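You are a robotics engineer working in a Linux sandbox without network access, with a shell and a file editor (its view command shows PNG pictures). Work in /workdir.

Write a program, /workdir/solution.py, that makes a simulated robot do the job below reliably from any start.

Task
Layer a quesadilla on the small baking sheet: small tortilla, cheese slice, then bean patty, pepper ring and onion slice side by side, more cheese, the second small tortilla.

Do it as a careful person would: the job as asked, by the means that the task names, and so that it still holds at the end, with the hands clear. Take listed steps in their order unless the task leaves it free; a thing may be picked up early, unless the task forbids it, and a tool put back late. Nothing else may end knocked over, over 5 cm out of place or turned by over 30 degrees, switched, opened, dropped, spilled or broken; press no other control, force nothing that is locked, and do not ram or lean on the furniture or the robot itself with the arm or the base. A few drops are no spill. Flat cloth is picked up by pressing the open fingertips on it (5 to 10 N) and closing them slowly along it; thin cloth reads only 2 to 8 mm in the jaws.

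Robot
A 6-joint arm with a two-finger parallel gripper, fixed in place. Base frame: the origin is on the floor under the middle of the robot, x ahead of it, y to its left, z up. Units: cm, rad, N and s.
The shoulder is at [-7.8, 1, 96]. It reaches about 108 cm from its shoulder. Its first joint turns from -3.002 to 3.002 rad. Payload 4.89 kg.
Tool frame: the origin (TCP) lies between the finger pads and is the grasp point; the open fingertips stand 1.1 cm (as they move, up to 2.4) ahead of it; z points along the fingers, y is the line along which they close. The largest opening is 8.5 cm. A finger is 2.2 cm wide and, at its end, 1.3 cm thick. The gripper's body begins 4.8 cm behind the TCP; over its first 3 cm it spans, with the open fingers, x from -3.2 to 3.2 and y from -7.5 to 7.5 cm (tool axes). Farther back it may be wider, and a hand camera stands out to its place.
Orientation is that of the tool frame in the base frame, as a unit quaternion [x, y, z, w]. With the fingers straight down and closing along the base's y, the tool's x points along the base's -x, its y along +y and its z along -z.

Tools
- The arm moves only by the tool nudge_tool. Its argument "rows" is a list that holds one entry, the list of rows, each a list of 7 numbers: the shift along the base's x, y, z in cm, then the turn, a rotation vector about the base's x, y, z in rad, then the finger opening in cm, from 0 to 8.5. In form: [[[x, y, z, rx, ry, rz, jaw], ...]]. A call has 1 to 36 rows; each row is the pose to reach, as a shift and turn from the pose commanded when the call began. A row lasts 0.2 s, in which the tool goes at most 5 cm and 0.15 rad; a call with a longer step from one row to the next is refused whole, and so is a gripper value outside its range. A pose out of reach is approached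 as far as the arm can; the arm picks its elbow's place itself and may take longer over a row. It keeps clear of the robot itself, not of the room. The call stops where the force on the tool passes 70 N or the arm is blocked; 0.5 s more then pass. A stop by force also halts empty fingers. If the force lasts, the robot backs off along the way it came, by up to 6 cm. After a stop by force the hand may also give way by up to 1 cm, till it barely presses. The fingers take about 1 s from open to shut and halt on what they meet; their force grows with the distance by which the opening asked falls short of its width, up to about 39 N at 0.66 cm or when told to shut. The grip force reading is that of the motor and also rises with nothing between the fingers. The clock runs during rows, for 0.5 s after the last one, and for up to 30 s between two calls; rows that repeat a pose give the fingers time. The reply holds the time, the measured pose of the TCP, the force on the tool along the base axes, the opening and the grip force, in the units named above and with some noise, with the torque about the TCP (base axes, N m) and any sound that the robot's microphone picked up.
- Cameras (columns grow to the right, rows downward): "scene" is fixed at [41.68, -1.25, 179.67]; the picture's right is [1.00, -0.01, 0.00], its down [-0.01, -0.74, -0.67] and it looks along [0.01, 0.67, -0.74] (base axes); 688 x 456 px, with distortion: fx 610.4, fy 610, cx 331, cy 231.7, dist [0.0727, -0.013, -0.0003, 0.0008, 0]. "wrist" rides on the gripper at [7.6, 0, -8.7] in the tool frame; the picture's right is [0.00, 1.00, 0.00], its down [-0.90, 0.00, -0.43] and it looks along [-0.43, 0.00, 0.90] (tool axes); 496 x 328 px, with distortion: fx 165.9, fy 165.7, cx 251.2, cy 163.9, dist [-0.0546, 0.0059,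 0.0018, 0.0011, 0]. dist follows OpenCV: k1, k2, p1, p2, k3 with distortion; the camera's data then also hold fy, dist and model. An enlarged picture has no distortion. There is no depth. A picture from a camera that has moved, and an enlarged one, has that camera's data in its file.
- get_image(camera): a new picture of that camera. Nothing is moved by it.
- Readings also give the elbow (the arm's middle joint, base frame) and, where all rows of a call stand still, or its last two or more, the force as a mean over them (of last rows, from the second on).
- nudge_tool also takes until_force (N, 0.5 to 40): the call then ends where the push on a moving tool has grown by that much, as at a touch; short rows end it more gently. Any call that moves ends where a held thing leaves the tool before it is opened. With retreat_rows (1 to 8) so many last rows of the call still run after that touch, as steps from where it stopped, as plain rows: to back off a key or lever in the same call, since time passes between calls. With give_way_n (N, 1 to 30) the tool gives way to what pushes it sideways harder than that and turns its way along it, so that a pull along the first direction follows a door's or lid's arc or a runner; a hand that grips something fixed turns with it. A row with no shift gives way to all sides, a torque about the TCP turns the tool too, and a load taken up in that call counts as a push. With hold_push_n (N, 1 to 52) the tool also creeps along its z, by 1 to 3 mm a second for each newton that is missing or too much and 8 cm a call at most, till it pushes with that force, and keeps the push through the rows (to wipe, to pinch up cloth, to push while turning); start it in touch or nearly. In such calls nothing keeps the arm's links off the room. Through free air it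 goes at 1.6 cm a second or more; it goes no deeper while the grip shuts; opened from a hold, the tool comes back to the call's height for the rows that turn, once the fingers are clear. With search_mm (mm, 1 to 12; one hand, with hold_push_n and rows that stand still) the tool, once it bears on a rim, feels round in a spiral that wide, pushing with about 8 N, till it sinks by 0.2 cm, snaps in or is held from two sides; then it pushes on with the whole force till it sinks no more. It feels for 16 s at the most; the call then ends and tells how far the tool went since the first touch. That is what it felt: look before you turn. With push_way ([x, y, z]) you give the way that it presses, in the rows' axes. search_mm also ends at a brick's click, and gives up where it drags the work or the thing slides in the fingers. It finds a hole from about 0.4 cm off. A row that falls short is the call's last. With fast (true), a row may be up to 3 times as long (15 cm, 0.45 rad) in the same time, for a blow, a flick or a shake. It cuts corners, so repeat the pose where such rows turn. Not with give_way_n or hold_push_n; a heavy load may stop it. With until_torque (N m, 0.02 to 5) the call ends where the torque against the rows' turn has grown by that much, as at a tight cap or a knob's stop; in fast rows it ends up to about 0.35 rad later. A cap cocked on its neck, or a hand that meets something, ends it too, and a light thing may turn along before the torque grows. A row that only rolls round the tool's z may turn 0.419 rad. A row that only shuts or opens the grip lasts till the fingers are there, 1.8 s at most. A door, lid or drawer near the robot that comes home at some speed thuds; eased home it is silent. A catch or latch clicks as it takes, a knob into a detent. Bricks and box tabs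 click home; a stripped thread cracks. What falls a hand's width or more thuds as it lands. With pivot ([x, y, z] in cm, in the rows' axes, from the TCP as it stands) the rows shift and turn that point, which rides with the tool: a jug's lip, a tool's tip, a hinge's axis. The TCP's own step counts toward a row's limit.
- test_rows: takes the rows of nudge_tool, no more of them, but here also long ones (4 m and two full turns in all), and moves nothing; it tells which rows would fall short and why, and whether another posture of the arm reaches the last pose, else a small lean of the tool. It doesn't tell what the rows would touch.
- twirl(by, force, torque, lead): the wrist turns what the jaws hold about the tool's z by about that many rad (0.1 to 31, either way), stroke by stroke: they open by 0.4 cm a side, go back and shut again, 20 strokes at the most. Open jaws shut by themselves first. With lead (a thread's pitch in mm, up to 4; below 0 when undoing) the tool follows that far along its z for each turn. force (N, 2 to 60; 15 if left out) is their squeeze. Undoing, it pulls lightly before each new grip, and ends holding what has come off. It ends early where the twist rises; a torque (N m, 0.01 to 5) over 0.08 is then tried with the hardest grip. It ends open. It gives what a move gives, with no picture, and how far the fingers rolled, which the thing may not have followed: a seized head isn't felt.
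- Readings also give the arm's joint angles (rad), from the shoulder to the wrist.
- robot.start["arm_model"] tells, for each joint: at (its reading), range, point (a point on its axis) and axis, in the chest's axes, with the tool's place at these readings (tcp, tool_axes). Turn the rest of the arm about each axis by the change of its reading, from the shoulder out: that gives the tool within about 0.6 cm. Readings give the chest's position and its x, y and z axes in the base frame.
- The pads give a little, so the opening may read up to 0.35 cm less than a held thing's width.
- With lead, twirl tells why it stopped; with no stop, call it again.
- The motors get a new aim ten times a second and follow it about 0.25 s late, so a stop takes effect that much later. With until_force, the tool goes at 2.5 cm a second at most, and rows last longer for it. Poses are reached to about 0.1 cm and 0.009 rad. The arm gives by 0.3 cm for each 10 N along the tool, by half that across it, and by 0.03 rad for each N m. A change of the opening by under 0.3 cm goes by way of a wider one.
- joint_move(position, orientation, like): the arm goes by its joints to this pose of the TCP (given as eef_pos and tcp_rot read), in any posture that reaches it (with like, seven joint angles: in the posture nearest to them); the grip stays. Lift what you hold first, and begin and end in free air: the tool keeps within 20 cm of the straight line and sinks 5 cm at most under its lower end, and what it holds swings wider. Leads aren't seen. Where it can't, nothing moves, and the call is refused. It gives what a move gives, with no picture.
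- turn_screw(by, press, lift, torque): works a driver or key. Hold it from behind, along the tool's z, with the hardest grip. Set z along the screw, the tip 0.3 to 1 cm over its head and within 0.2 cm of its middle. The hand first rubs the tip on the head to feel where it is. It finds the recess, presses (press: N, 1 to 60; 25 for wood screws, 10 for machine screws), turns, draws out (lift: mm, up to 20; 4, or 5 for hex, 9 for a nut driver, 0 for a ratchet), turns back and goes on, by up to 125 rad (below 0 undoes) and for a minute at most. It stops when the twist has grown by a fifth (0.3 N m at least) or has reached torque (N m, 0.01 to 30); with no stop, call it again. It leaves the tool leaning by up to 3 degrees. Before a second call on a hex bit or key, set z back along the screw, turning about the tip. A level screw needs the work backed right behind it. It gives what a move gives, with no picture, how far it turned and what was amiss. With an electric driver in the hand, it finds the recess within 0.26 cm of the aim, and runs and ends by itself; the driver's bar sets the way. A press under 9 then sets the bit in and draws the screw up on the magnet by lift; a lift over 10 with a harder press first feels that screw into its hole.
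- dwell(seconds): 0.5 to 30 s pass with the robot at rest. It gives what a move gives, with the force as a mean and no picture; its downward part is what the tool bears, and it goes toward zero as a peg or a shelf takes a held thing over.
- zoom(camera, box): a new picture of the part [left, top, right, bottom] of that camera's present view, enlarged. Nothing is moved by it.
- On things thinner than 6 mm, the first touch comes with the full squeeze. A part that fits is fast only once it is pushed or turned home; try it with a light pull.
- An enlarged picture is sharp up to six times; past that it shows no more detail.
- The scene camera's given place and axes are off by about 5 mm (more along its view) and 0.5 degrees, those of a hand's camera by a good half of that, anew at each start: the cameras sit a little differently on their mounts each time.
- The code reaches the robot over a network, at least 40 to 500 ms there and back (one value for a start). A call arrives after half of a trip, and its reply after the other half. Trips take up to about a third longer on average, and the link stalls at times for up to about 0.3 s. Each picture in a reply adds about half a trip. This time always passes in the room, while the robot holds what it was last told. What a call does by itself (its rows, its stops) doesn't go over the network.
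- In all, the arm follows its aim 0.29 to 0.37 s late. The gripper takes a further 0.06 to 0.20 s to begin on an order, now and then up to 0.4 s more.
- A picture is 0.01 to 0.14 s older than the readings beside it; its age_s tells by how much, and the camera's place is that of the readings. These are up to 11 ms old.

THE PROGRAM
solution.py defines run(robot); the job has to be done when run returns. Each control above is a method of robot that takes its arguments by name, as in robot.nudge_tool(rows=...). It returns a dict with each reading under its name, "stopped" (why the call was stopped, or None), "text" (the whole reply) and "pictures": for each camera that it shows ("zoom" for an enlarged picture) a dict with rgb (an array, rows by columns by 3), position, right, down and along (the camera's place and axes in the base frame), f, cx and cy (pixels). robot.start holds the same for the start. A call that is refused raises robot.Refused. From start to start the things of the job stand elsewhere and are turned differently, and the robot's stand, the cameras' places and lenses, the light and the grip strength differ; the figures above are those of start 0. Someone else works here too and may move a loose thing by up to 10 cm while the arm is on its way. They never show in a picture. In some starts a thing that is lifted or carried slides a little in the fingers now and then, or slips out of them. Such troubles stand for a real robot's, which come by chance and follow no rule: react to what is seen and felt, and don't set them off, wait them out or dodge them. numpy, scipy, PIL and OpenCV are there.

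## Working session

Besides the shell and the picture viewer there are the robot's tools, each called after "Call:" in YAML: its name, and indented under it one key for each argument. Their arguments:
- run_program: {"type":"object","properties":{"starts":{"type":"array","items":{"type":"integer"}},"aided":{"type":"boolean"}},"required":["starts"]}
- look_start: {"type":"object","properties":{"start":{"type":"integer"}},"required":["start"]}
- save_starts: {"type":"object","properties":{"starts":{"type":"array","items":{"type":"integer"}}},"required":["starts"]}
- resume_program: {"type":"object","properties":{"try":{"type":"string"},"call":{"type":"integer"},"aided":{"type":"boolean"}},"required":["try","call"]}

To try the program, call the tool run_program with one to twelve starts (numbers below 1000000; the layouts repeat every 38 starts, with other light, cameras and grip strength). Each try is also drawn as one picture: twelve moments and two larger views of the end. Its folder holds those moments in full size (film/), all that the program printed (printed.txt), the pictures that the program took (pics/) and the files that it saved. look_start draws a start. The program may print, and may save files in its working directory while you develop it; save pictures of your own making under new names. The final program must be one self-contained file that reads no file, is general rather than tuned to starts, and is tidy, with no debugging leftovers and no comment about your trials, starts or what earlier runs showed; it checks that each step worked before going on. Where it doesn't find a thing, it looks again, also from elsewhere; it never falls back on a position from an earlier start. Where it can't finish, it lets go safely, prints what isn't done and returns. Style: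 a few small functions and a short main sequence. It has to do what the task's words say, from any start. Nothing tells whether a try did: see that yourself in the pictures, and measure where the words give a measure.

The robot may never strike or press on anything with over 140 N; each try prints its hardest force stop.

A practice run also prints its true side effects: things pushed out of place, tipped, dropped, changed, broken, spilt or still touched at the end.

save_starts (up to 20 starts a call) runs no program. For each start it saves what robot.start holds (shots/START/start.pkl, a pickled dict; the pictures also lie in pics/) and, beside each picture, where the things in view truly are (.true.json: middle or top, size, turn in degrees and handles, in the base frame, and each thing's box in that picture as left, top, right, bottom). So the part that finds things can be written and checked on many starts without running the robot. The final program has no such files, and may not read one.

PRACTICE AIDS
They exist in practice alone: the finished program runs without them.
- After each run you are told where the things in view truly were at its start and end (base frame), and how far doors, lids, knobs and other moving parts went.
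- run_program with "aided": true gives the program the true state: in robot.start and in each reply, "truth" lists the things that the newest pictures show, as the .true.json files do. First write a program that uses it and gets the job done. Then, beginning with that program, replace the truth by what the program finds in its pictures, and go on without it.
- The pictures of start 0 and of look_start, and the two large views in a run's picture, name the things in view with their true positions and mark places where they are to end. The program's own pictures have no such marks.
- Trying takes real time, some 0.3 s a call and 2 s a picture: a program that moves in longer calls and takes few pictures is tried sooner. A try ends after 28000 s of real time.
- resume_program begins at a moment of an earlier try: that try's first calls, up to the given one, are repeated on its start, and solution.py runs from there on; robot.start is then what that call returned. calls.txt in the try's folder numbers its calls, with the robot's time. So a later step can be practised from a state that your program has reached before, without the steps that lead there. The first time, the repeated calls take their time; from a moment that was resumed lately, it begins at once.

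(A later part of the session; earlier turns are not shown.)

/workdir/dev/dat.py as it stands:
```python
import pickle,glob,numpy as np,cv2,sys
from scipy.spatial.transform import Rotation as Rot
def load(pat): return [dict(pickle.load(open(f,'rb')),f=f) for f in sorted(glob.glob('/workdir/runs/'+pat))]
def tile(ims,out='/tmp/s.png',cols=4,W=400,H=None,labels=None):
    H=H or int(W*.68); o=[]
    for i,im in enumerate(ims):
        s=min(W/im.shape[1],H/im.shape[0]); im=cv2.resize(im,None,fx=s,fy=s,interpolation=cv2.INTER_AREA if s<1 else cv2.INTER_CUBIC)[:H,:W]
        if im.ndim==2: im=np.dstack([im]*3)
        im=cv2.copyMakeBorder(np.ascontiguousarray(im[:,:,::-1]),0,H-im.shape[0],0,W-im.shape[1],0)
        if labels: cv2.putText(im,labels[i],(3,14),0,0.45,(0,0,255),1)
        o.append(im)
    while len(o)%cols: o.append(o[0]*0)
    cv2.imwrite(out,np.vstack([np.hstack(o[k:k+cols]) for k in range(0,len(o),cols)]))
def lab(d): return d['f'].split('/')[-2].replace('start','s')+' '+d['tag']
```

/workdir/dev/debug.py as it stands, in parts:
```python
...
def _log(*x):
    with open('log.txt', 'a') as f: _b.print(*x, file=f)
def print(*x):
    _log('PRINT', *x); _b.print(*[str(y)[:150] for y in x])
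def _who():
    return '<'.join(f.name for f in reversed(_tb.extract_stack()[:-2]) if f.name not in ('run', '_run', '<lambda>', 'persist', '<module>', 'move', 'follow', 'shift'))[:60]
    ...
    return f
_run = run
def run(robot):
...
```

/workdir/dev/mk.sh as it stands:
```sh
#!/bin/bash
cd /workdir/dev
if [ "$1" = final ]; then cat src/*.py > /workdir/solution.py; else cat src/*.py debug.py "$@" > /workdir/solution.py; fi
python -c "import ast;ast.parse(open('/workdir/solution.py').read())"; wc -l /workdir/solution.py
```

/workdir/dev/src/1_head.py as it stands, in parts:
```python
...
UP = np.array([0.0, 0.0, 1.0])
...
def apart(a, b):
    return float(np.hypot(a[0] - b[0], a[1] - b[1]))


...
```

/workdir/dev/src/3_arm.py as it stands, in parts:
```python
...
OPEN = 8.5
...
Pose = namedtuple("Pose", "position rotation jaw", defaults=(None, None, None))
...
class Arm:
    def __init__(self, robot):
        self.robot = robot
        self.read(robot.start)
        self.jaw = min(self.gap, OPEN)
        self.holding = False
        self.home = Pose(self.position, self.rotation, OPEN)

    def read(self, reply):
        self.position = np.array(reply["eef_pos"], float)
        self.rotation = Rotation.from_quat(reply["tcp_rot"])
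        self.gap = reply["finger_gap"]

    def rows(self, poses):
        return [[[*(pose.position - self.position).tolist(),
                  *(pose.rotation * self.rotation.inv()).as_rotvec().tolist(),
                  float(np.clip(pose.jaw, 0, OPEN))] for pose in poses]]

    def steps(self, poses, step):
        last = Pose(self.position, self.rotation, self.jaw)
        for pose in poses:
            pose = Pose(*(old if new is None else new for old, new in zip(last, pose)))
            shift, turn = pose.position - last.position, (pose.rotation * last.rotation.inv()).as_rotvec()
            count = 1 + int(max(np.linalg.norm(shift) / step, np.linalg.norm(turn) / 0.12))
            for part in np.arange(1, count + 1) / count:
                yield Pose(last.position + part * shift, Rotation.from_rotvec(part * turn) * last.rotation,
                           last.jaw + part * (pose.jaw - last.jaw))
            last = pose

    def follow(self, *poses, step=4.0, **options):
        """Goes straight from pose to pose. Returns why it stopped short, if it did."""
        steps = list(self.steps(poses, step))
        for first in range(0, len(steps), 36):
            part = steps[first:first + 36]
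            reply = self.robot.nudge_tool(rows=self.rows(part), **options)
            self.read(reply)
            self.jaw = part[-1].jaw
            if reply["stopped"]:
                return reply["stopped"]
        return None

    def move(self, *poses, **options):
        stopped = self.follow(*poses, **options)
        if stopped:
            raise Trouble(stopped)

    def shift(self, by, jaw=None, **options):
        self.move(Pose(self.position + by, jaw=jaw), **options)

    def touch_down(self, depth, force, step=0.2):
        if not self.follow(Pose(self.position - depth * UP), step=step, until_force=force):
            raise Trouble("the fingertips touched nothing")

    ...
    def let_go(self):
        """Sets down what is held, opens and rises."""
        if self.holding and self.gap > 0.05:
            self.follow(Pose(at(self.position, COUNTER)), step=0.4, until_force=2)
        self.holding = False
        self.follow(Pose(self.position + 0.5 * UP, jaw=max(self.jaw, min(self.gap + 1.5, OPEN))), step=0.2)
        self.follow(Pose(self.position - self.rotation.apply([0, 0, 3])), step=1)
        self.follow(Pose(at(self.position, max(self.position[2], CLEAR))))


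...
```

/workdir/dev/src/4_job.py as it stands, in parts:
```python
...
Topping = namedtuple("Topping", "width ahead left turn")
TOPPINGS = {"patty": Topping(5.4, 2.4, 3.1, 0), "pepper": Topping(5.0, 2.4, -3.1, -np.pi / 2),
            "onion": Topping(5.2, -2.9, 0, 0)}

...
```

View /workdir/runs/021_start38/film.png

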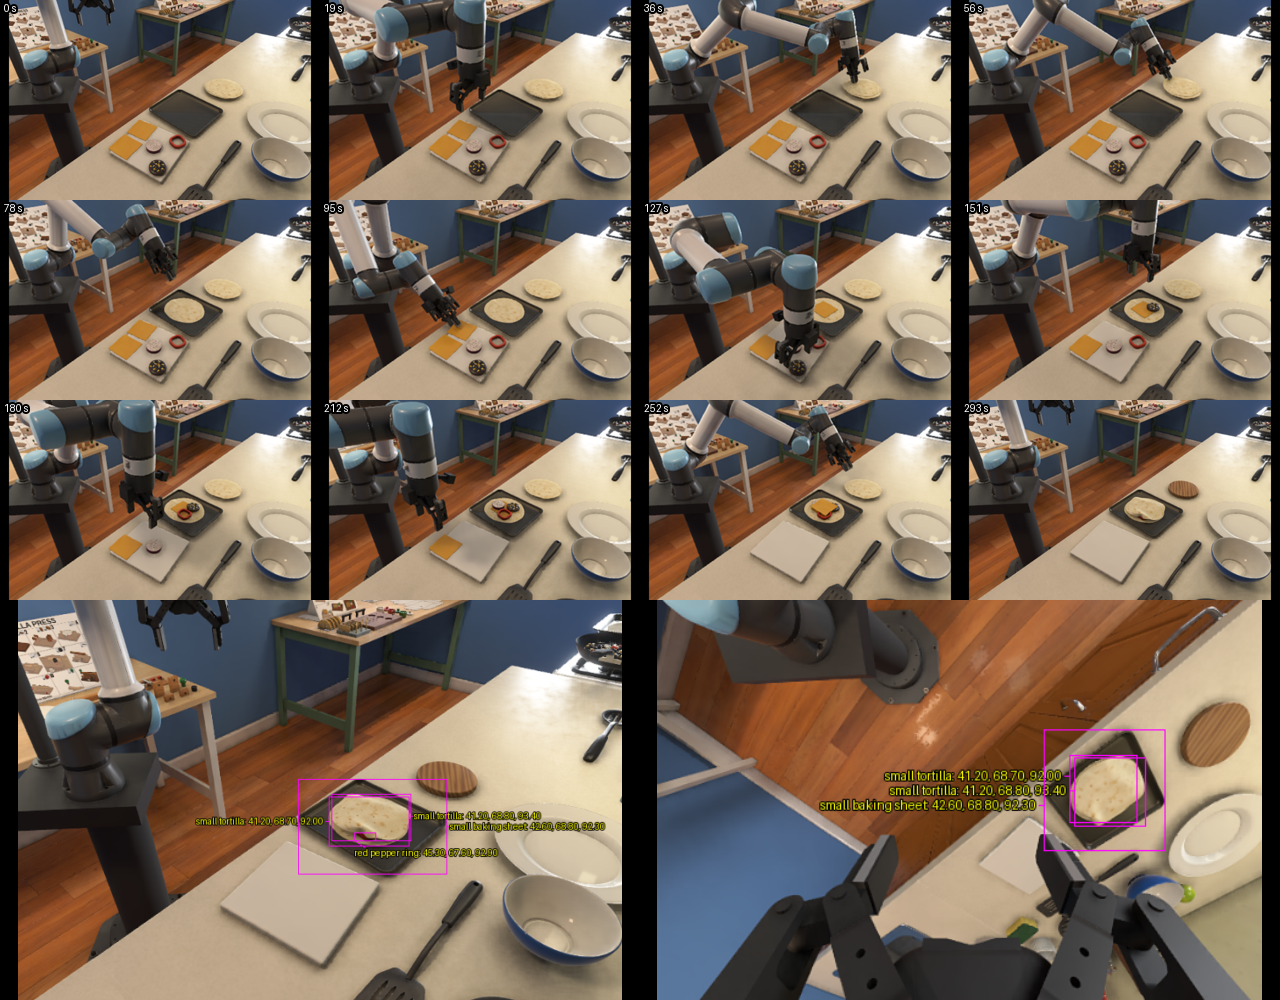

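```bash
cd /workdir/runs/021_start38; grep -E "FIT|PRINT" log.txt | cut -c1-150; grep -E "touch_down|take_by" log.txt | cut -c1-170 | head -50
```

```text
  FIT v1 overview<guesses<find<prepare<_run sheet [44.34 70.2  93.  ] 132 q 0.61 
  FIT v2 find<prepare<_run_code<_run_module sheet [42.59 68.95 93.  ] 40 q 0.8 err [-0.01  0.15  0.7 ]
  FIT v3 overview<guesses<find<calibrate<pr cheese [52.47 50.82 93.  ] 54 q 0.84 err [-0.53  0.12  0.  ]
  FIT v4 find<calibrate<prepare<_run_code<_ cheese [53.22 50.7  93.  ] 54 q 0.89 err [ 0.22 -0.    0.  ]
  FIT v5 calibrate<prepare<_run_code<_run_m cheese [52.97 50.82 93.  ] 54 q 0.89 err [-0.03  0.12  0.  ]
  FIT v6 find<prepare<_run_code<_run_module sheet [42.47 68.95 93.  ] 40 q 0.78 err [-0.13  0.15  0.7 ]
  FIT v7 overview<guesses<find<bottom_torti tortilla [27.97 89.7  93.3 ] 0 q 0.68 err [-0.23  0.1  -0.2 ]
  FIT v8 find<bottom_tortilla<_run_code<_ru tortilla [28.22 89.45 93.3 ] 0 q 0.79 err [ 0.02 -0.15 -0.2 ]
  FIT v10 find<bottom_tortilla<_run_code<_ru tortilla [28.09 89.2  93.3 ] 0 q 0.71 err [0.09 0.1  0.  ]
  FIT v12 inspect<bottom_tortilla<_run_code< tortilla [41.09 68.57 92.1 ] 0 q 0.85 err [-0.11 -0.13  0.1 ]
  FIT v13 find<cheese<first_cheese<_run_code cheese [52.97 50.7  93.  ] 54 q 0.89 err [-0.03 -0.    0.  ]
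  FIT v14 inspect<cheese<first_cheese<_run_c cheese [41.13 68.49 92.3 ] 39 q 0.88 err [ 0.03 -0.01  0.1 ]
  FIT v15 overview<guesses<find<topping<_run patty [70.34 54.82 93.9 ] 0 q 0.65 err [0.04 0.02 0.4 ]
  FIT v16 find<topping<_run_code<_run_module patty [70.22 54.82 93.9 ] 0 q 0.84 err [-0.08  0.02  0.4 ]
  FIT v17 topping<_run_code<_run_module_as_m patty [70.09 54.57 94.09] 0 q 0.82 err [-0.21 -0.23  0.59]
  FIT v18 inspect<topping<_run_code<_run_mod patty [41.01 72.24 93.5 ] 0 q 0.75 err [ 0.01 -0.06  0.6 ]
  FIT v19 overview<guesses<find<topping<_run pepper [60.22 62.7  93.8 ] 18 q 0.74 err [-0.18  0.2   0.3 ]
  FIT v20 find<topping<_run_code<_run_module pepper [60.34 62.57 93.8 ] 30 q 0.9 err [-0.06  0.07  0.3 ]
  FIT v21 topping<_run_code<_run_module_as_m pepper [60.22 62.45 94.09] 30 q 0.83 err [-0.18 -0.05  0.59]
  FIT v22 inspect<topping<_run_code<_run_mod pepper [45.13 67.86 93.5 ] 42 q 0.87 err [-0.17  0.06  0.6 ]
  FIT v23 overview<guesses<find<topping<_run onion [61.59 54.32 94.1 ] 0 q 0.47 err [-0.31  0.12  0.6 ]
  FIT v24 find<topping<_run_code<_run_module onion [61.84 54.2  94.1 ] 0 q 0.87 err [-0.06 -0.    0.6 ]
  FIT v25 topping<_run_code<_run_module_as_m onion [61.97 54.32 94.11] 0 q 0.88 err [0.07 0.12 0.61]
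  FIT v26 inspect<topping<_run_code<_run_mod onion [39.01 66.36 93.5 ] 0 q 0.92 err [-0.09 -0.04  0.6 ]
  FIT v27 find<cheese<second_cheese<_run_cod cheese [60.59 44.95 93.  ] 51 q 0.65 err [-0.01  0.15  0.  ]
  FIT v28 find<cheese<second_cheese<_run_cod cheese [60.59 44.82 93.  ] 51 q 0.9 err [-0.01  0.02  0.  ]
  FIT v29 inspect<cheese<second_cheese<_run_ cheese [41.13 68.36 93.7 ] 39 q 0.74 err [0.03 0.06 0.1 ]
  FIT v30 find<top_tortilla<_run_code<_run_m tortilla [28.09 89.07 93.3 ] 0 q 0.87 err [ 0.09 -0.03  0.  ]
  FIT v32 inspect<top_tortilla<_run_code<_ru tortilla [41.13 68.74 92.9 ] 0 q 0.66 err [-0.07  0.04  0.9 ]
PRINT The quesadilla is layered.
#25 touch_down<drag<bottom_tortilla<_r t 32.7 [25.08, 86.9, 96.27] F [-0.4, -0.3, 0.5] gap 0.42 0.1 stopped in row 10: the force on the tool changed by as much as was ask
#35 take_by_edge<bottom_tortilla<_run_ t 42.1 [19.08, 81.84, 101.47] F [-0.9, -0.1, 0.5] gap 2.03 0.1  
#36 take_by_edge<bottom_tortilla<_run_ t 45.3 [18.72, 81.57, 95.4] F [0.2, -0.3, 0.6] gap 2.03 0.0  
#37 touch_down<take_by_edge<bottom_tor t 47.3 [18.92, 81.64, 94.6] F [0.2, -0.5, 0.1] gap 2.03 0.1 stopped in row 6: the force on the tool changed by as much as was asked
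#38 take_by_edge<bottom_tortilla<_run_ t 50.3 [20.37, 82.83, 94.65] F [0.1, -0.5, -0.8] gap 2.03 0.0  
#39 take_by_edge<bottom_tortilla<_run_ t 55.6 [21.01, 83.33, 96.18] F [0.7, 0.3, -0.4] gap 0.48 0.1  
#40 take_by_edge<bottom_tortilla<_run_ t 57.0 [21.01, 83.33, 96.19] F [-1.3, 0.4, 0.2] gap 0.15 44.3  
#41 take_by_edge<bottom_tortilla<_run_ t 60.5 [24.92, 86.85, 114.24] F [-1.1, -0.7, -0.8] gap 0.01 37.7  
#54 take_by_edge<cheese<first_cheese<_ t 86.4 [49.16, 45.25, 101.47] F [0.1, -0.4, 0.7] gap 2.26 0.0  
#55 take_by_edge<cheese<first_cheese<_ t 89.6 [49.11, 45.46, 95.47] F [0.7, 0.5, 0.4] gap 2.26 0.1  
#56 touch_down<take_by_edge<cheese<fir t 91.6 [49.35, 45.55, 94.66] F [0.6, 0.2, 0.0] gap 2.26 0.0 stopped in row 6: the force on the tool changed by as much as was asked
#57 take_by_edge<cheese<first_cheese<_ t 95.0 [50.59, 47.42, 94.88] F [-0.4, 0.1, 1.2] gap 2.26 0.0  
#58 take_by_edge<cheese<first_cheese<_ t 96.5 [50.28, 46.99, 95.01] F [0.3, -0.4, 0.1] gap 0.69 0.0  
#59 take_by_edge<cheese<first_cheese<_ t 98.4 [50.27, 46.99, 95.01] F [-0.3, 0.8, -0.4] gap 0.17 36.3  
#60 take_by_edge<cheese<first_cheese<_ t 100.8 [51.51, 48.65, 104.95] F [0.2, -0.7, -0.5] gap 0.17 31.9  
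#76 touch_down<topping<_run_code<_run_ t 131.2 [70.34, 54.83, 94.44] F [0.3, -0.1, -0.1] gap 7.23 0.2 stopped in row 8: the force on the tool changed by as much as was as
#94 touch_down<topping<_run_code<_run_ t 162.1 [59.97, 62.66, 94.44] F [0.2, 0.7, 1.4] gap 7.19 0.1 stopped in row 9: the force on the tool changed by as much as was aske
#112 touch_down<topping<_run_code<_run_ t 190.4 [61.92, 54.36, 94.47] F [-0.2, 0.1, 0.9] gap 7.17 0.1 stopped in row 11: the force on the tool changed by as much as was a
#130 take_by_edge<cheese<second_cheese< t 214.9 [56.25, 40.04, 101.35] F [0.8, 0.7, 0.4] gap 2.26 0.1  
#131 take_by_edge<cheese<second_cheese< t 218.1 [56.67, 39.69, 95.36] F [-0.5, -0.4, 0.1] gap 2.26 0.0  
#132 touch_down<take_by_edge<cheese<sec t 220.1 [56.69, 39.68, 94.66] F [-0.5, -0.3, 0.2] gap 2.26 0.0 stopped in row 6: the force on the tool changed by as much as was a
#133 take_by_edge<cheese<second_cheese< t 223.7 [58.02, 41.77, 94.78] F [-0.5, 0.0, 0.6] gap 2.26 0.0  
#134 take_by_edge<cheese<second_cheese< t 225.9 [57.65, 41.26, 94.97] F [0.7, -0.2, -0.2] gap 0.58 0.0  
#135 take_by_edge<cheese<second_cheese< t 227.5 [57.63, 41.28, 94.98] F [-0.9, 0.3, 0.3] gap 0.25 53.7  
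#136 take_by_edge<cheese<second_cheese< t 230.0 [58.83, 42.81, 105.01] F [-0.4, -0.6, 0.6] gap 0.14 29.3  
#152 take_by_edge<top_tortilla<_run_cod t 251.5 [20.36, 82.41, 101.31] F [0.0, 0.0, -0.2] gap 2.01 0.2  
#153 take_by_edge<top_tortilla<_run_cod t 254.7 [20.3, 82.33, 95.34] F [-0.1, -0.6, 0.5] gap 2.01 0.0  
#154 touch_down<take_by_edge<top_tortil t 256.8 [20.25, 82.48, 94.61] F [-0.1, 0.0, 0.2] gap 2.01 0.1 stopped in row 7: the force on the tool changed by as much as was as
#155 take_by_edge<top_tortilla<_run_cod t 259.4 [21.29, 83.48, 94.68] F [0.2, 0.5, 0.2] gap 2.01 0.1  
#156 take_by_edge<top_tortilla<_run_cod t 264.9 [22.05, 84.12, 96.17] F [0.0, 0.6, 0.2] gap 0.46 0.0  
#157 take_by_edge<top_tortilla<_run_cod t 266.3 [22.05, 84.12, 96.18] F [0.5, 0.2, 0.0] gap 0.2 41.4  
#158 take_by_edge<top_tortilla<_run_cod t 269.7 [25.98, 87.29, 114.31] F [0.0, -0.1, -0.5] gap 0.23 45.6  
```

```bash
cd /workdir/dev; cat > ins.py <<'E'
import sys,re
from dat import *
def views(run,pat,cols=7,W=260,last=None):
    ims=[];L=[]
    for r in sorted(glob.glob(f'/workdir/runs/{run}')):
        D=[d for d in load(r.split('/')[-1]+'/v*.pkl') if re.search(pat,d['tag'])]
        for d in D[-last:] if last else D:
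            ims.append(d['pic']['rgb']); L.append(r.split('start')[1]+' '+d['f'][-8:-4]+' '+'<'.join(t[:7] for t in d['tag'].split('<') if t not in('view','look') and t[0]!='_'))
    tile(ims,cols=cols,W=W,H=int(W*.85),labels=L)
E
python - <<'E'
exec(open('ins.py').read()); views('021*','inspect|view<topping',5,330)
E
```

```text
(no output)
```

View /tmp/s.png

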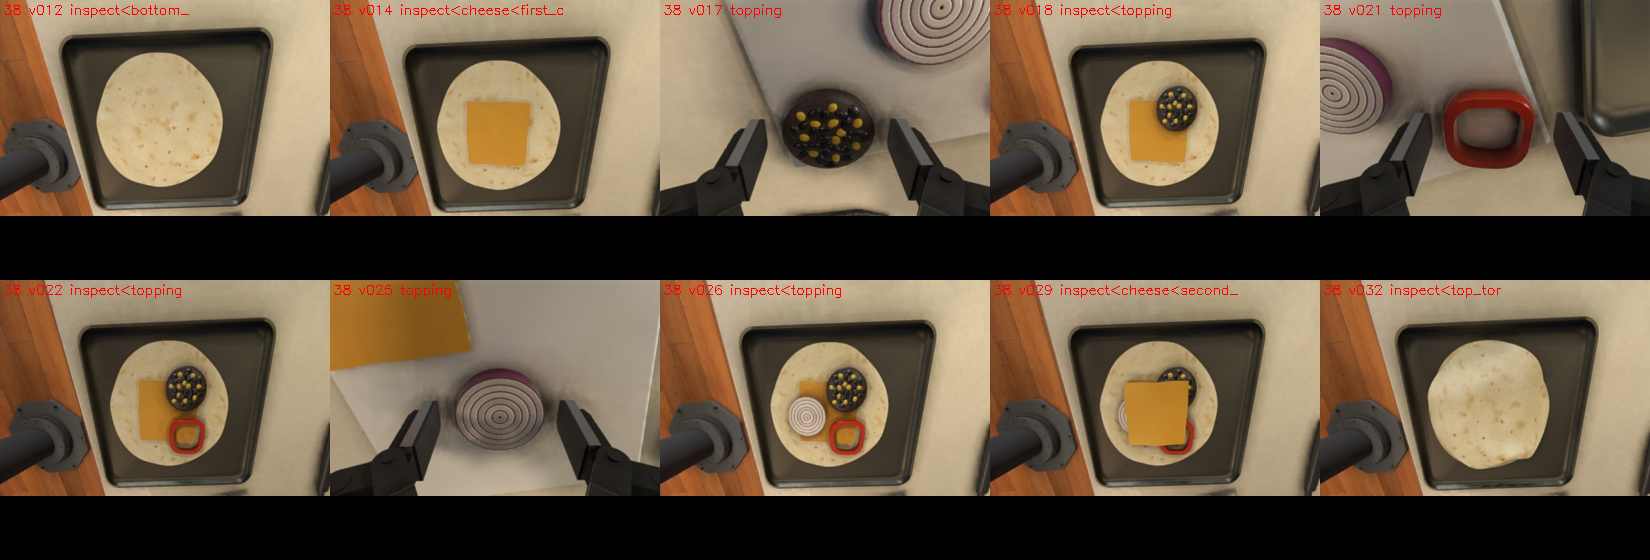

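```bash
cd /workdir/dev; python - <<'E'
s=open('src/3_arm.py').read()
s=s.replace('''        self.read(robot.start)
        self.jaw = min(self.gap, OPEN)
        self.holding = False
        self.home = Pose(self.position, self.rotation, OPEN)
''','''        self.read(robot.start)
        self.aim = self.home = Pose(self.position, self.rotation, OPEN)
        self.holding = False
''')
s=s.replace('''        return [[[*(pose.position - self.position).tolist(),
                  *(pose.rotation * self.rotation.inv()).as_rotvec().tolist(),''','''        return [[[*(pose.position - self.aim.position).tolist(),
                  *(pose.rotation * self.aim.rotation.inv()).as_rotvec().tolist(),''')
s=s.replace("last = Pose(self.position, self.rotation, self.jaw)","last = self.aim")
s=s.replace('''            self.jaw = part[-1].jaw
            if reply["stopped"]:''','''            self.aim = part[-1]
            if reply["stopped"] or "hold_push_n" in options:
                self.aim = Pose(self.position, self.rotation, self.aim.jaw)
            if reply["stopped"]:''')
s=s.replace("self.move(Pose(self.position + by, jaw=jaw), **options)","self.move(Pose(self.aim.position + by, jaw=jaw), **options)")
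s=s.replace("Pose(self.position - depth * UP)","Pose(self.aim.position - depth * UP)")
s=s.replace("max(self.jaw, min","max(self.aim.jaw, min")
open('src/3_arm.py','w').write(s)
s=open('src/4_job.py').read()
s=s.replace('''"patty": Topping(5.4, 2.4, 3.1, 0), "pepper": Topping(5.0, 2.4, -3.1, -np.pi / 2),
            "onion": Topping(5.2, -2.9, 0, 0)''','''"patty": Topping(5.4, 2.35, 3.0, 0), "pepper": Topping(5.0, 2.35, -3.0, -np.pi / 2),
            "onion": Topping(5.2, -2.9, 0, 0)''')
open('src/4_job.py','w').write(s)
s=open('debug.py').read()
s=s.replace("_run = run","""_follow = Arm.follow
def follow(s, *p, **k):
    r = _follow(s, *p, **k)
    if not r: _log('    AIM', _who()[:20], *np.round(s.position - s.aim.position, 2), round((s.rotation * s.aim.rotation.inv()).magnitude(), 3))
    return r
Arm.follow = follow
_take = take_by_edge
def take_by_edge(arm, flat, edge, heading, *a, **k):
    _log('  EDGE', np.round(edge, 2), round(np.degrees(heading), 1), [(t['name'][:9], t['centre']) for t in (_truth[0] or []) if apart(t['centre'], edge) < 10 and ('tort' in t['name'] or 'chees' in t['name'])])
    return _take(arm, flat, edge, heading, *a, **k)
_drape = drape
def drape(arm, flat, centre, heading, *a, **k):
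    _log('  DRAPE', *np.round(centre, 2), round(heading, 3))
    return _drape(arm, flat, centre, heading, *a, **k)
_run = run""")
open('debug.py','w').write(s)
E
./mk.sh
```

```text
635 /workdir/solution.py
```

Call:
run_program:
  starts: [39,40,41,42,43,44]
  aided: true

```text
start 39: the program ran to its end; ended at 271 s after 155 calls; force stops 0; side effects: none; picture: runs/022_start39/film.png
truly, at the start (base frame, cm): small tortilla middle [28.7, 74.8, 93.3]; small tortilla middle [29.2, 75.2, 93.5]; cheese slice middle [53.6, 33.8, 93.0]; cheese slice middle [61.2, 27.9, 93.0]; red pepper ring middle [60.8, 45.6, 93.5], turned -18.0 degrees; onion slice middle [62.4, 37.3, 93.5], turned -38.0 degrees; black bean patty middle [70.8, 37.9, 93.5], turned -38.0 degrees; small baking sheet middle [38.2, 55.4, 92.3], turned -45.0 degrees
truly, at the end (base frame, cm): small tortilla middle [38.4, 55.2, 93.3]; small tortilla middle [38.2, 54.9, 92.0]; small baking sheet middle [38.2, 55.4, 92.3], turned -45.0 degrees; round board middle [28.9, 75.0, 92.4], turned -55.0 degrees
The quesadilla is layered.

start 40: the program ran to its end; ended at 273 s after 155 calls; force stops 0; side effects: none; picture: runs/022_start40/film.png
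truly, at the start (base frame, cm): small tortilla middle [29.3, 66.7, 93.3]; small tortilla middle [29.8, 67.0, 93.5]; cheese slice middle [55.8, 37.5, 93.0]; cheese slice middle [59.6, 28.7, 93.0]; red pepper ring middle [67.8, 44.4, 93.5], turned -46.0 degrees; onion slice middle [65.2, 36.4, 93.5], turned -66.0 degrees; black bean patty middle [72.8, 32.8, 93.5], turned -66.0 degrees; small baking sheet middle [46.8, 53.6, 92.3], turned -45.0 degrees
truly, at the end (base frame, cm): small tortilla middle [46.9, 53.4, 93.3]; small tortilla middle [46.7, 53.2, 92.0]; small baking sheet middle [46.8, 53.6, 92.3], turned -45.0 degrees; round board middle [29.5, 66.8, 92.4], turned -68.0 degrees
truly, parts that move: narrow cupboard drawer slides from 0 (shut) to 475 (open) mm: 0 at the start, 0 to 0 on the way, 0 at the end; left wide cupboard door turns from 0 (shut) to 108 (open) degrees: 0 at the start, 0 to 0 on the way, 0 at the end
The quesadilla is layered.

start 41: the program ran to its end; ended at 261 s after 158 calls; force stops 0; side effects: none; picture: runs/022_start41/film.png
truly, at the start (base frame, cm): small tortilla middle [24.6, 77.8, 93.3]; small tortilla middle [24.9, 78.4, 93.5]; cheese slice middle [45.7, 35.8, 93.0]; cheese slice middle [53.1, 29.8, 93.0]; red pepper ring middle [53.2, 47.5, 93.5], turned -19.0 degrees; onion slice middle [54.6, 39.2, 93.5], turned -39.0 degrees; black bean patty middle [63.0, 39.5, 93.5], turned -39.0 degrees; small baking sheet middle [36.1, 58.2, 92.3], turned -52.0 degrees
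truly, at the end (base frame, cm): small tortilla middle [36.3, 57.6, 93.2]; small tortilla middle [35.8, 58.2, 92.0]; small baking sheet middle [36.1, 58.2, 92.3], turned -52.0 degrees; round board middle [24.7, 78.1, 92.4], turned -31.0 degrees
The quesadilla is layered.

start 42: the program ran to its end; ended at 279 s after 163 calls; force stops 0; side effects: none; picture: runs/022_start42/film.png
truly, at the start (base frame, cm): small tortilla middle [23.3, 76.4, 93.3]; small tortilla middle [23.6, 76.9, 93.5]; cheese slice middle [48.7, 41.8, 93.0]; cheese slice middle [56.4, 36.1, 93.0]; red pepper ring middle [55.6, 53.8, 93.5], turned -16.0 degrees; onion slice middle [57.4, 45.6, 93.5], turned -36.0 degrees; black bean patty middle [65.8, 46.3, 93.5], turned -36.0 degrees; small baking sheet middle [39.8, 62.8, 92.3], turned -51.0 degrees
truly, at the end (base frame, cm): small tortilla middle [39.7, 61.9, 93.3]; small tortilla middle [39.1, 62.3, 92.0]; small baking sheet middle [39.8, 62.8, 92.3], turned -51.0 degrees; round board middle [23.5, 76.6, 92.4], turned -34.0 degrees
The quesadilla is layered.

start 43: the program ran to its end; ended at 273 s after 159 calls; force stops 0; side effects: none; picture: runs/022_start43/film.png
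truly, at the start (base frame, cm): small tortilla middle [40.2, 73.0, 93.3]; small tortilla middle [40.7, 73.4, 93.5]; cheese slice middle [68.1, 31.6, 93.0]; cheese slice middle [76.6, 27.2, 93.0]; red pepper ring middle [73.0, 44.6, 93.5], turned -7.0 degrees; onion slice middle [76.1, 36.7, 93.5], turned -27.0 degrees; black bean patty middle [84.2, 38.8, 93.5], turned -27.0 degrees; small baking sheet middle [54.1, 55.1, 92.3], turned -45.0 degrees
truly, at the end (base frame, cm): small tortilla middle [54.3, 54.3, 93.3]; small tortilla middle [54.1, 54.4, 92.0]; small baking sheet middle [54.1, 55.1, 92.3], turned -45.0 degrees; round board middle [40.4, 73.2, 92.4], turned -52.0 degrees
truly, parts that move: narrow cupboard drawer slides from 0 (shut) to 475 (open) mm: 0 at the start, 0 to 0 on the way, 0 at the end; right wide cupboard door turns from 0 (shut) to 108 (open) degrees: 0 at the start, 0 to 0 on the way, 0 at the end
The quesadilla is layered.

start 44: the program ran to its end; ended at 285 s after 156 calls; force stops 0; side effects: none; picture: runs/022_start44/film.png
truly, at the start (base frame, cm): small tortilla middle [35.0, 72.8, 93.3]; small tortilla middle [35.3, 73.3, 93.5]; cheese slice middle [59.6, 41.9, 93.0]; cheese slice middle [66.5, 35.1, 93.0]; red pepper ring middle [68.3, 52.7, 93.5], turned -25.0 degrees; onion slice middle [68.8, 44.3, 93.5], turned -45.0 degrees; black bean patty middle [77.2, 43.9, 93.5], turned -45.0 degrees; small baking sheet middle [49.4, 56.1, 92.3], turned -45.0 degrees
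truly, at the end (base frame, cm): small tortilla middle [49.1, 56.0, 93.3]; small tortilla middle [49.0, 55.9, 92.0]; small baking sheet middle [49.4, 56.1, 92.3], turned -45.0 degrees; round board middle [35.1, 73.1, 92.4], turned -33.0 degrees
The quesadilla is layered.
```

```bash
cd /workdir/dev; cat > stat.py <<'E'
import glob,re,sys,numpy as np,collections,pickle
def stats(run):
    A=collections.defaultdict(list); F=collections.defaultdict(list); Q=collections.defaultdict(list)
    for r in sorted(glob.glob(f'/workdir/runs/{run}')):
        L=open(r+'/log.txt').read().split('\n'); out=[]; c=None
        for l in L:
            w=l.split()
            if not w: continue
            if w[0]=='AIM': A[w[1].split('<')[0]].append([float(x) for x in w[-4:]])
            if w[0]=='DRAPE': c=np.array([float(x) for x in w[1:3]]); H=float(w[4])
            if w[0]=='FIT':
                k=(w[2].split('<')[0],w[3]); Q[k].append(float(l.split(' q ')[1].split()[0]))
                if 'err' in l: F[k].append([float(x) for x in l.split('err [')[1].strip(' ]').split()][:2])
                if k[0]=='inspect' and c is not None:
                    p=np.array([float(x) for x in l.split('[')[1].split(']')[0].split()][:2])-c
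                    out.append('%s(%.1f,%.1f)'%(w[3][:3],p@[np.cos(H),np.sin(H)],p@[-np.sin(H),np.cos(H)]))
            if w[0]=='PRINT' and 'layered' not in l: out.append('['+l[6:90]+']')
        print(r.split('/')[-1],sum('drag' in l and 'touch' in l and l[0]=='#' for l in L),*out)
    return A,F,Q
E
python - <<'E'
exec(open('stat.py').read()); A,F,Q=stats('022*')
for k,v in A.items(): print(k,len(v),np.mean(v,0).round(2),np.std(v,0).round(2),np.abs(v).max(0))
for k,v in F.items(): print(k,len(v),np.std(v,0).round(2),np.abs(v).max(0),'q',min(Q[k]))
exec(open('ins.py').read()); views('022*','inspect',7,250)
E
```

```text
022_start39 1 tor(-0.2,-0.3) che(0.1,-0.1) pat(2.4,2.9) pep(2.4,-2.9) oni(-2.8,-0.0) che(0.0,0.0) tor(0.0,0.2)
022_start40 1 tor(-0.4,-0.1) che(-0.1,0.1) pat(2.2,3.2) pep(1.9,-2.9) oni(-3.1,0.0) che(-0.1,0.1) tor(0.2,-0.0)
022_start41 1 tor(-0.3,0.2) che(0.2,-0.2) pat(2.6,2.9) pep(2.5,-2.9) oni(-2.9,-0.2) che(0.1,-0.3) tor(-0.2,-0.0)
022_start42 2 tor(-0.9,0.1) che(0.0,-0.2) pat(2.4,2.7) pep(2.3,-3.1) oni(-3.0,-0.3) che(-0.2,-0.2) tor(0.1,-0.1)
022_start43 1 tor(-0.4,-0.4) che(-0.1,0.1) pat(2.2,3.0) pep(2.3,-2.9) oni(-3.0,0.1) che(0.1,-0.1) tor(0.1,-0.1)
022_start44 1 tor(-0.4,0.2) che(-0.2,0.0) pat(2.0,2.8) pep(2.2,-3.0) oni(-3.4,-0.1) che(0.1,-0.1) tor(0.4,0.0)
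look 122 [-0.01 -0.01 -0.02  0.  ] [0.11 0.1  0.1  0.  ] [0.33 0.33 0.3  0.01]
drag 21 [-0.03  0.02 -0.02  0.  ] [0.11 0.11 0.09 0.  ] [0.3   0.27  0.36  0.008]
take_by_edge 143 [0.01 0.01 0.01 0.01] [0.07 0.07 0.08 0.  ] [0.28 0.21 0.23 0.01]
drape 120 [-0.   -0.01  0.01  0.01] [0.08 0.08 0.09 0.  ] [0.36  0.25  0.33  0.012]
topping 162 [-0.   -0.02  0.01  0.  ] [0.07 0.08 0.07 0.  ] [0.24  0.34  0.22  0.012]
_run_code 6 [-0.01  0.   -0.1   0.01] [0.08 0.13 0.12 0.  ] [0.11  0.23  0.31  0.009]
('find', 'sheet') 12 [0.17 0.18] [0.49 0.52] q 0.72
('overview', 'cheese') 6 [0.77 0.62] [1.3  1.46] q 0.85
('find', 'cheese') 24 [0.12 0.13] [0.37 0.3 ] q 0.61
('calibrate', 'cheese') 6 [0.2  0.14] [0.37 0.31] q 0.83
('overview', 'tortilla') 6 [0.96 0.61] [1.48 1.49] q 0.55
('find', 'tortilla') 19 [0.15 0.11] [0.38 0.33] q 0.5
('inspect', 'tortilla') 12 [0.11 0.08] [0.17 0.16] q 0.46
('inspect', 'cheese') 12 [0.1  0.05] [0.22 0.09] q 0.71
('overview', 'patty') 6 [0.76 0.56] [1.4  1.29] q 0.49
('find', 'patty') 6 [0.06 0.08] [0.12 0.13] q 0.81
('topping', 'patty') 6 [0.13 0.15] [0.48 0.45] q 0.72
('inspect', 'patty') 6 [0.08 0.09] [0.11 0.16] q 0.74
('overview', 'pepper') 6 [0.8  0.62] [1.45 1.29] q 0.35
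('find', 'pepper') 6 [0.09 0.1 ] [0.13 0.21] q 0.87
('topping', 'pepper') 6 [0.15 0.08] [0.38 0.2 ] q 0.79
('inspect', 'pepper') 6 [0.11 0.05] [0.3 0.1] q 0.87
('overview', 'onion') 6 [0.78 0.53] [1.55 1.06] q 0.1
('find', 'onion') 7 [0.07 0.06] [0.11 0.08] q 0.82
('topping', 'onion') 6 [0.14 0.2 ] [0.39 0.33] q 0.53
('inspect', 'onion') 6 [0.11 0.04] [0.32 0.12] q 0.87
```

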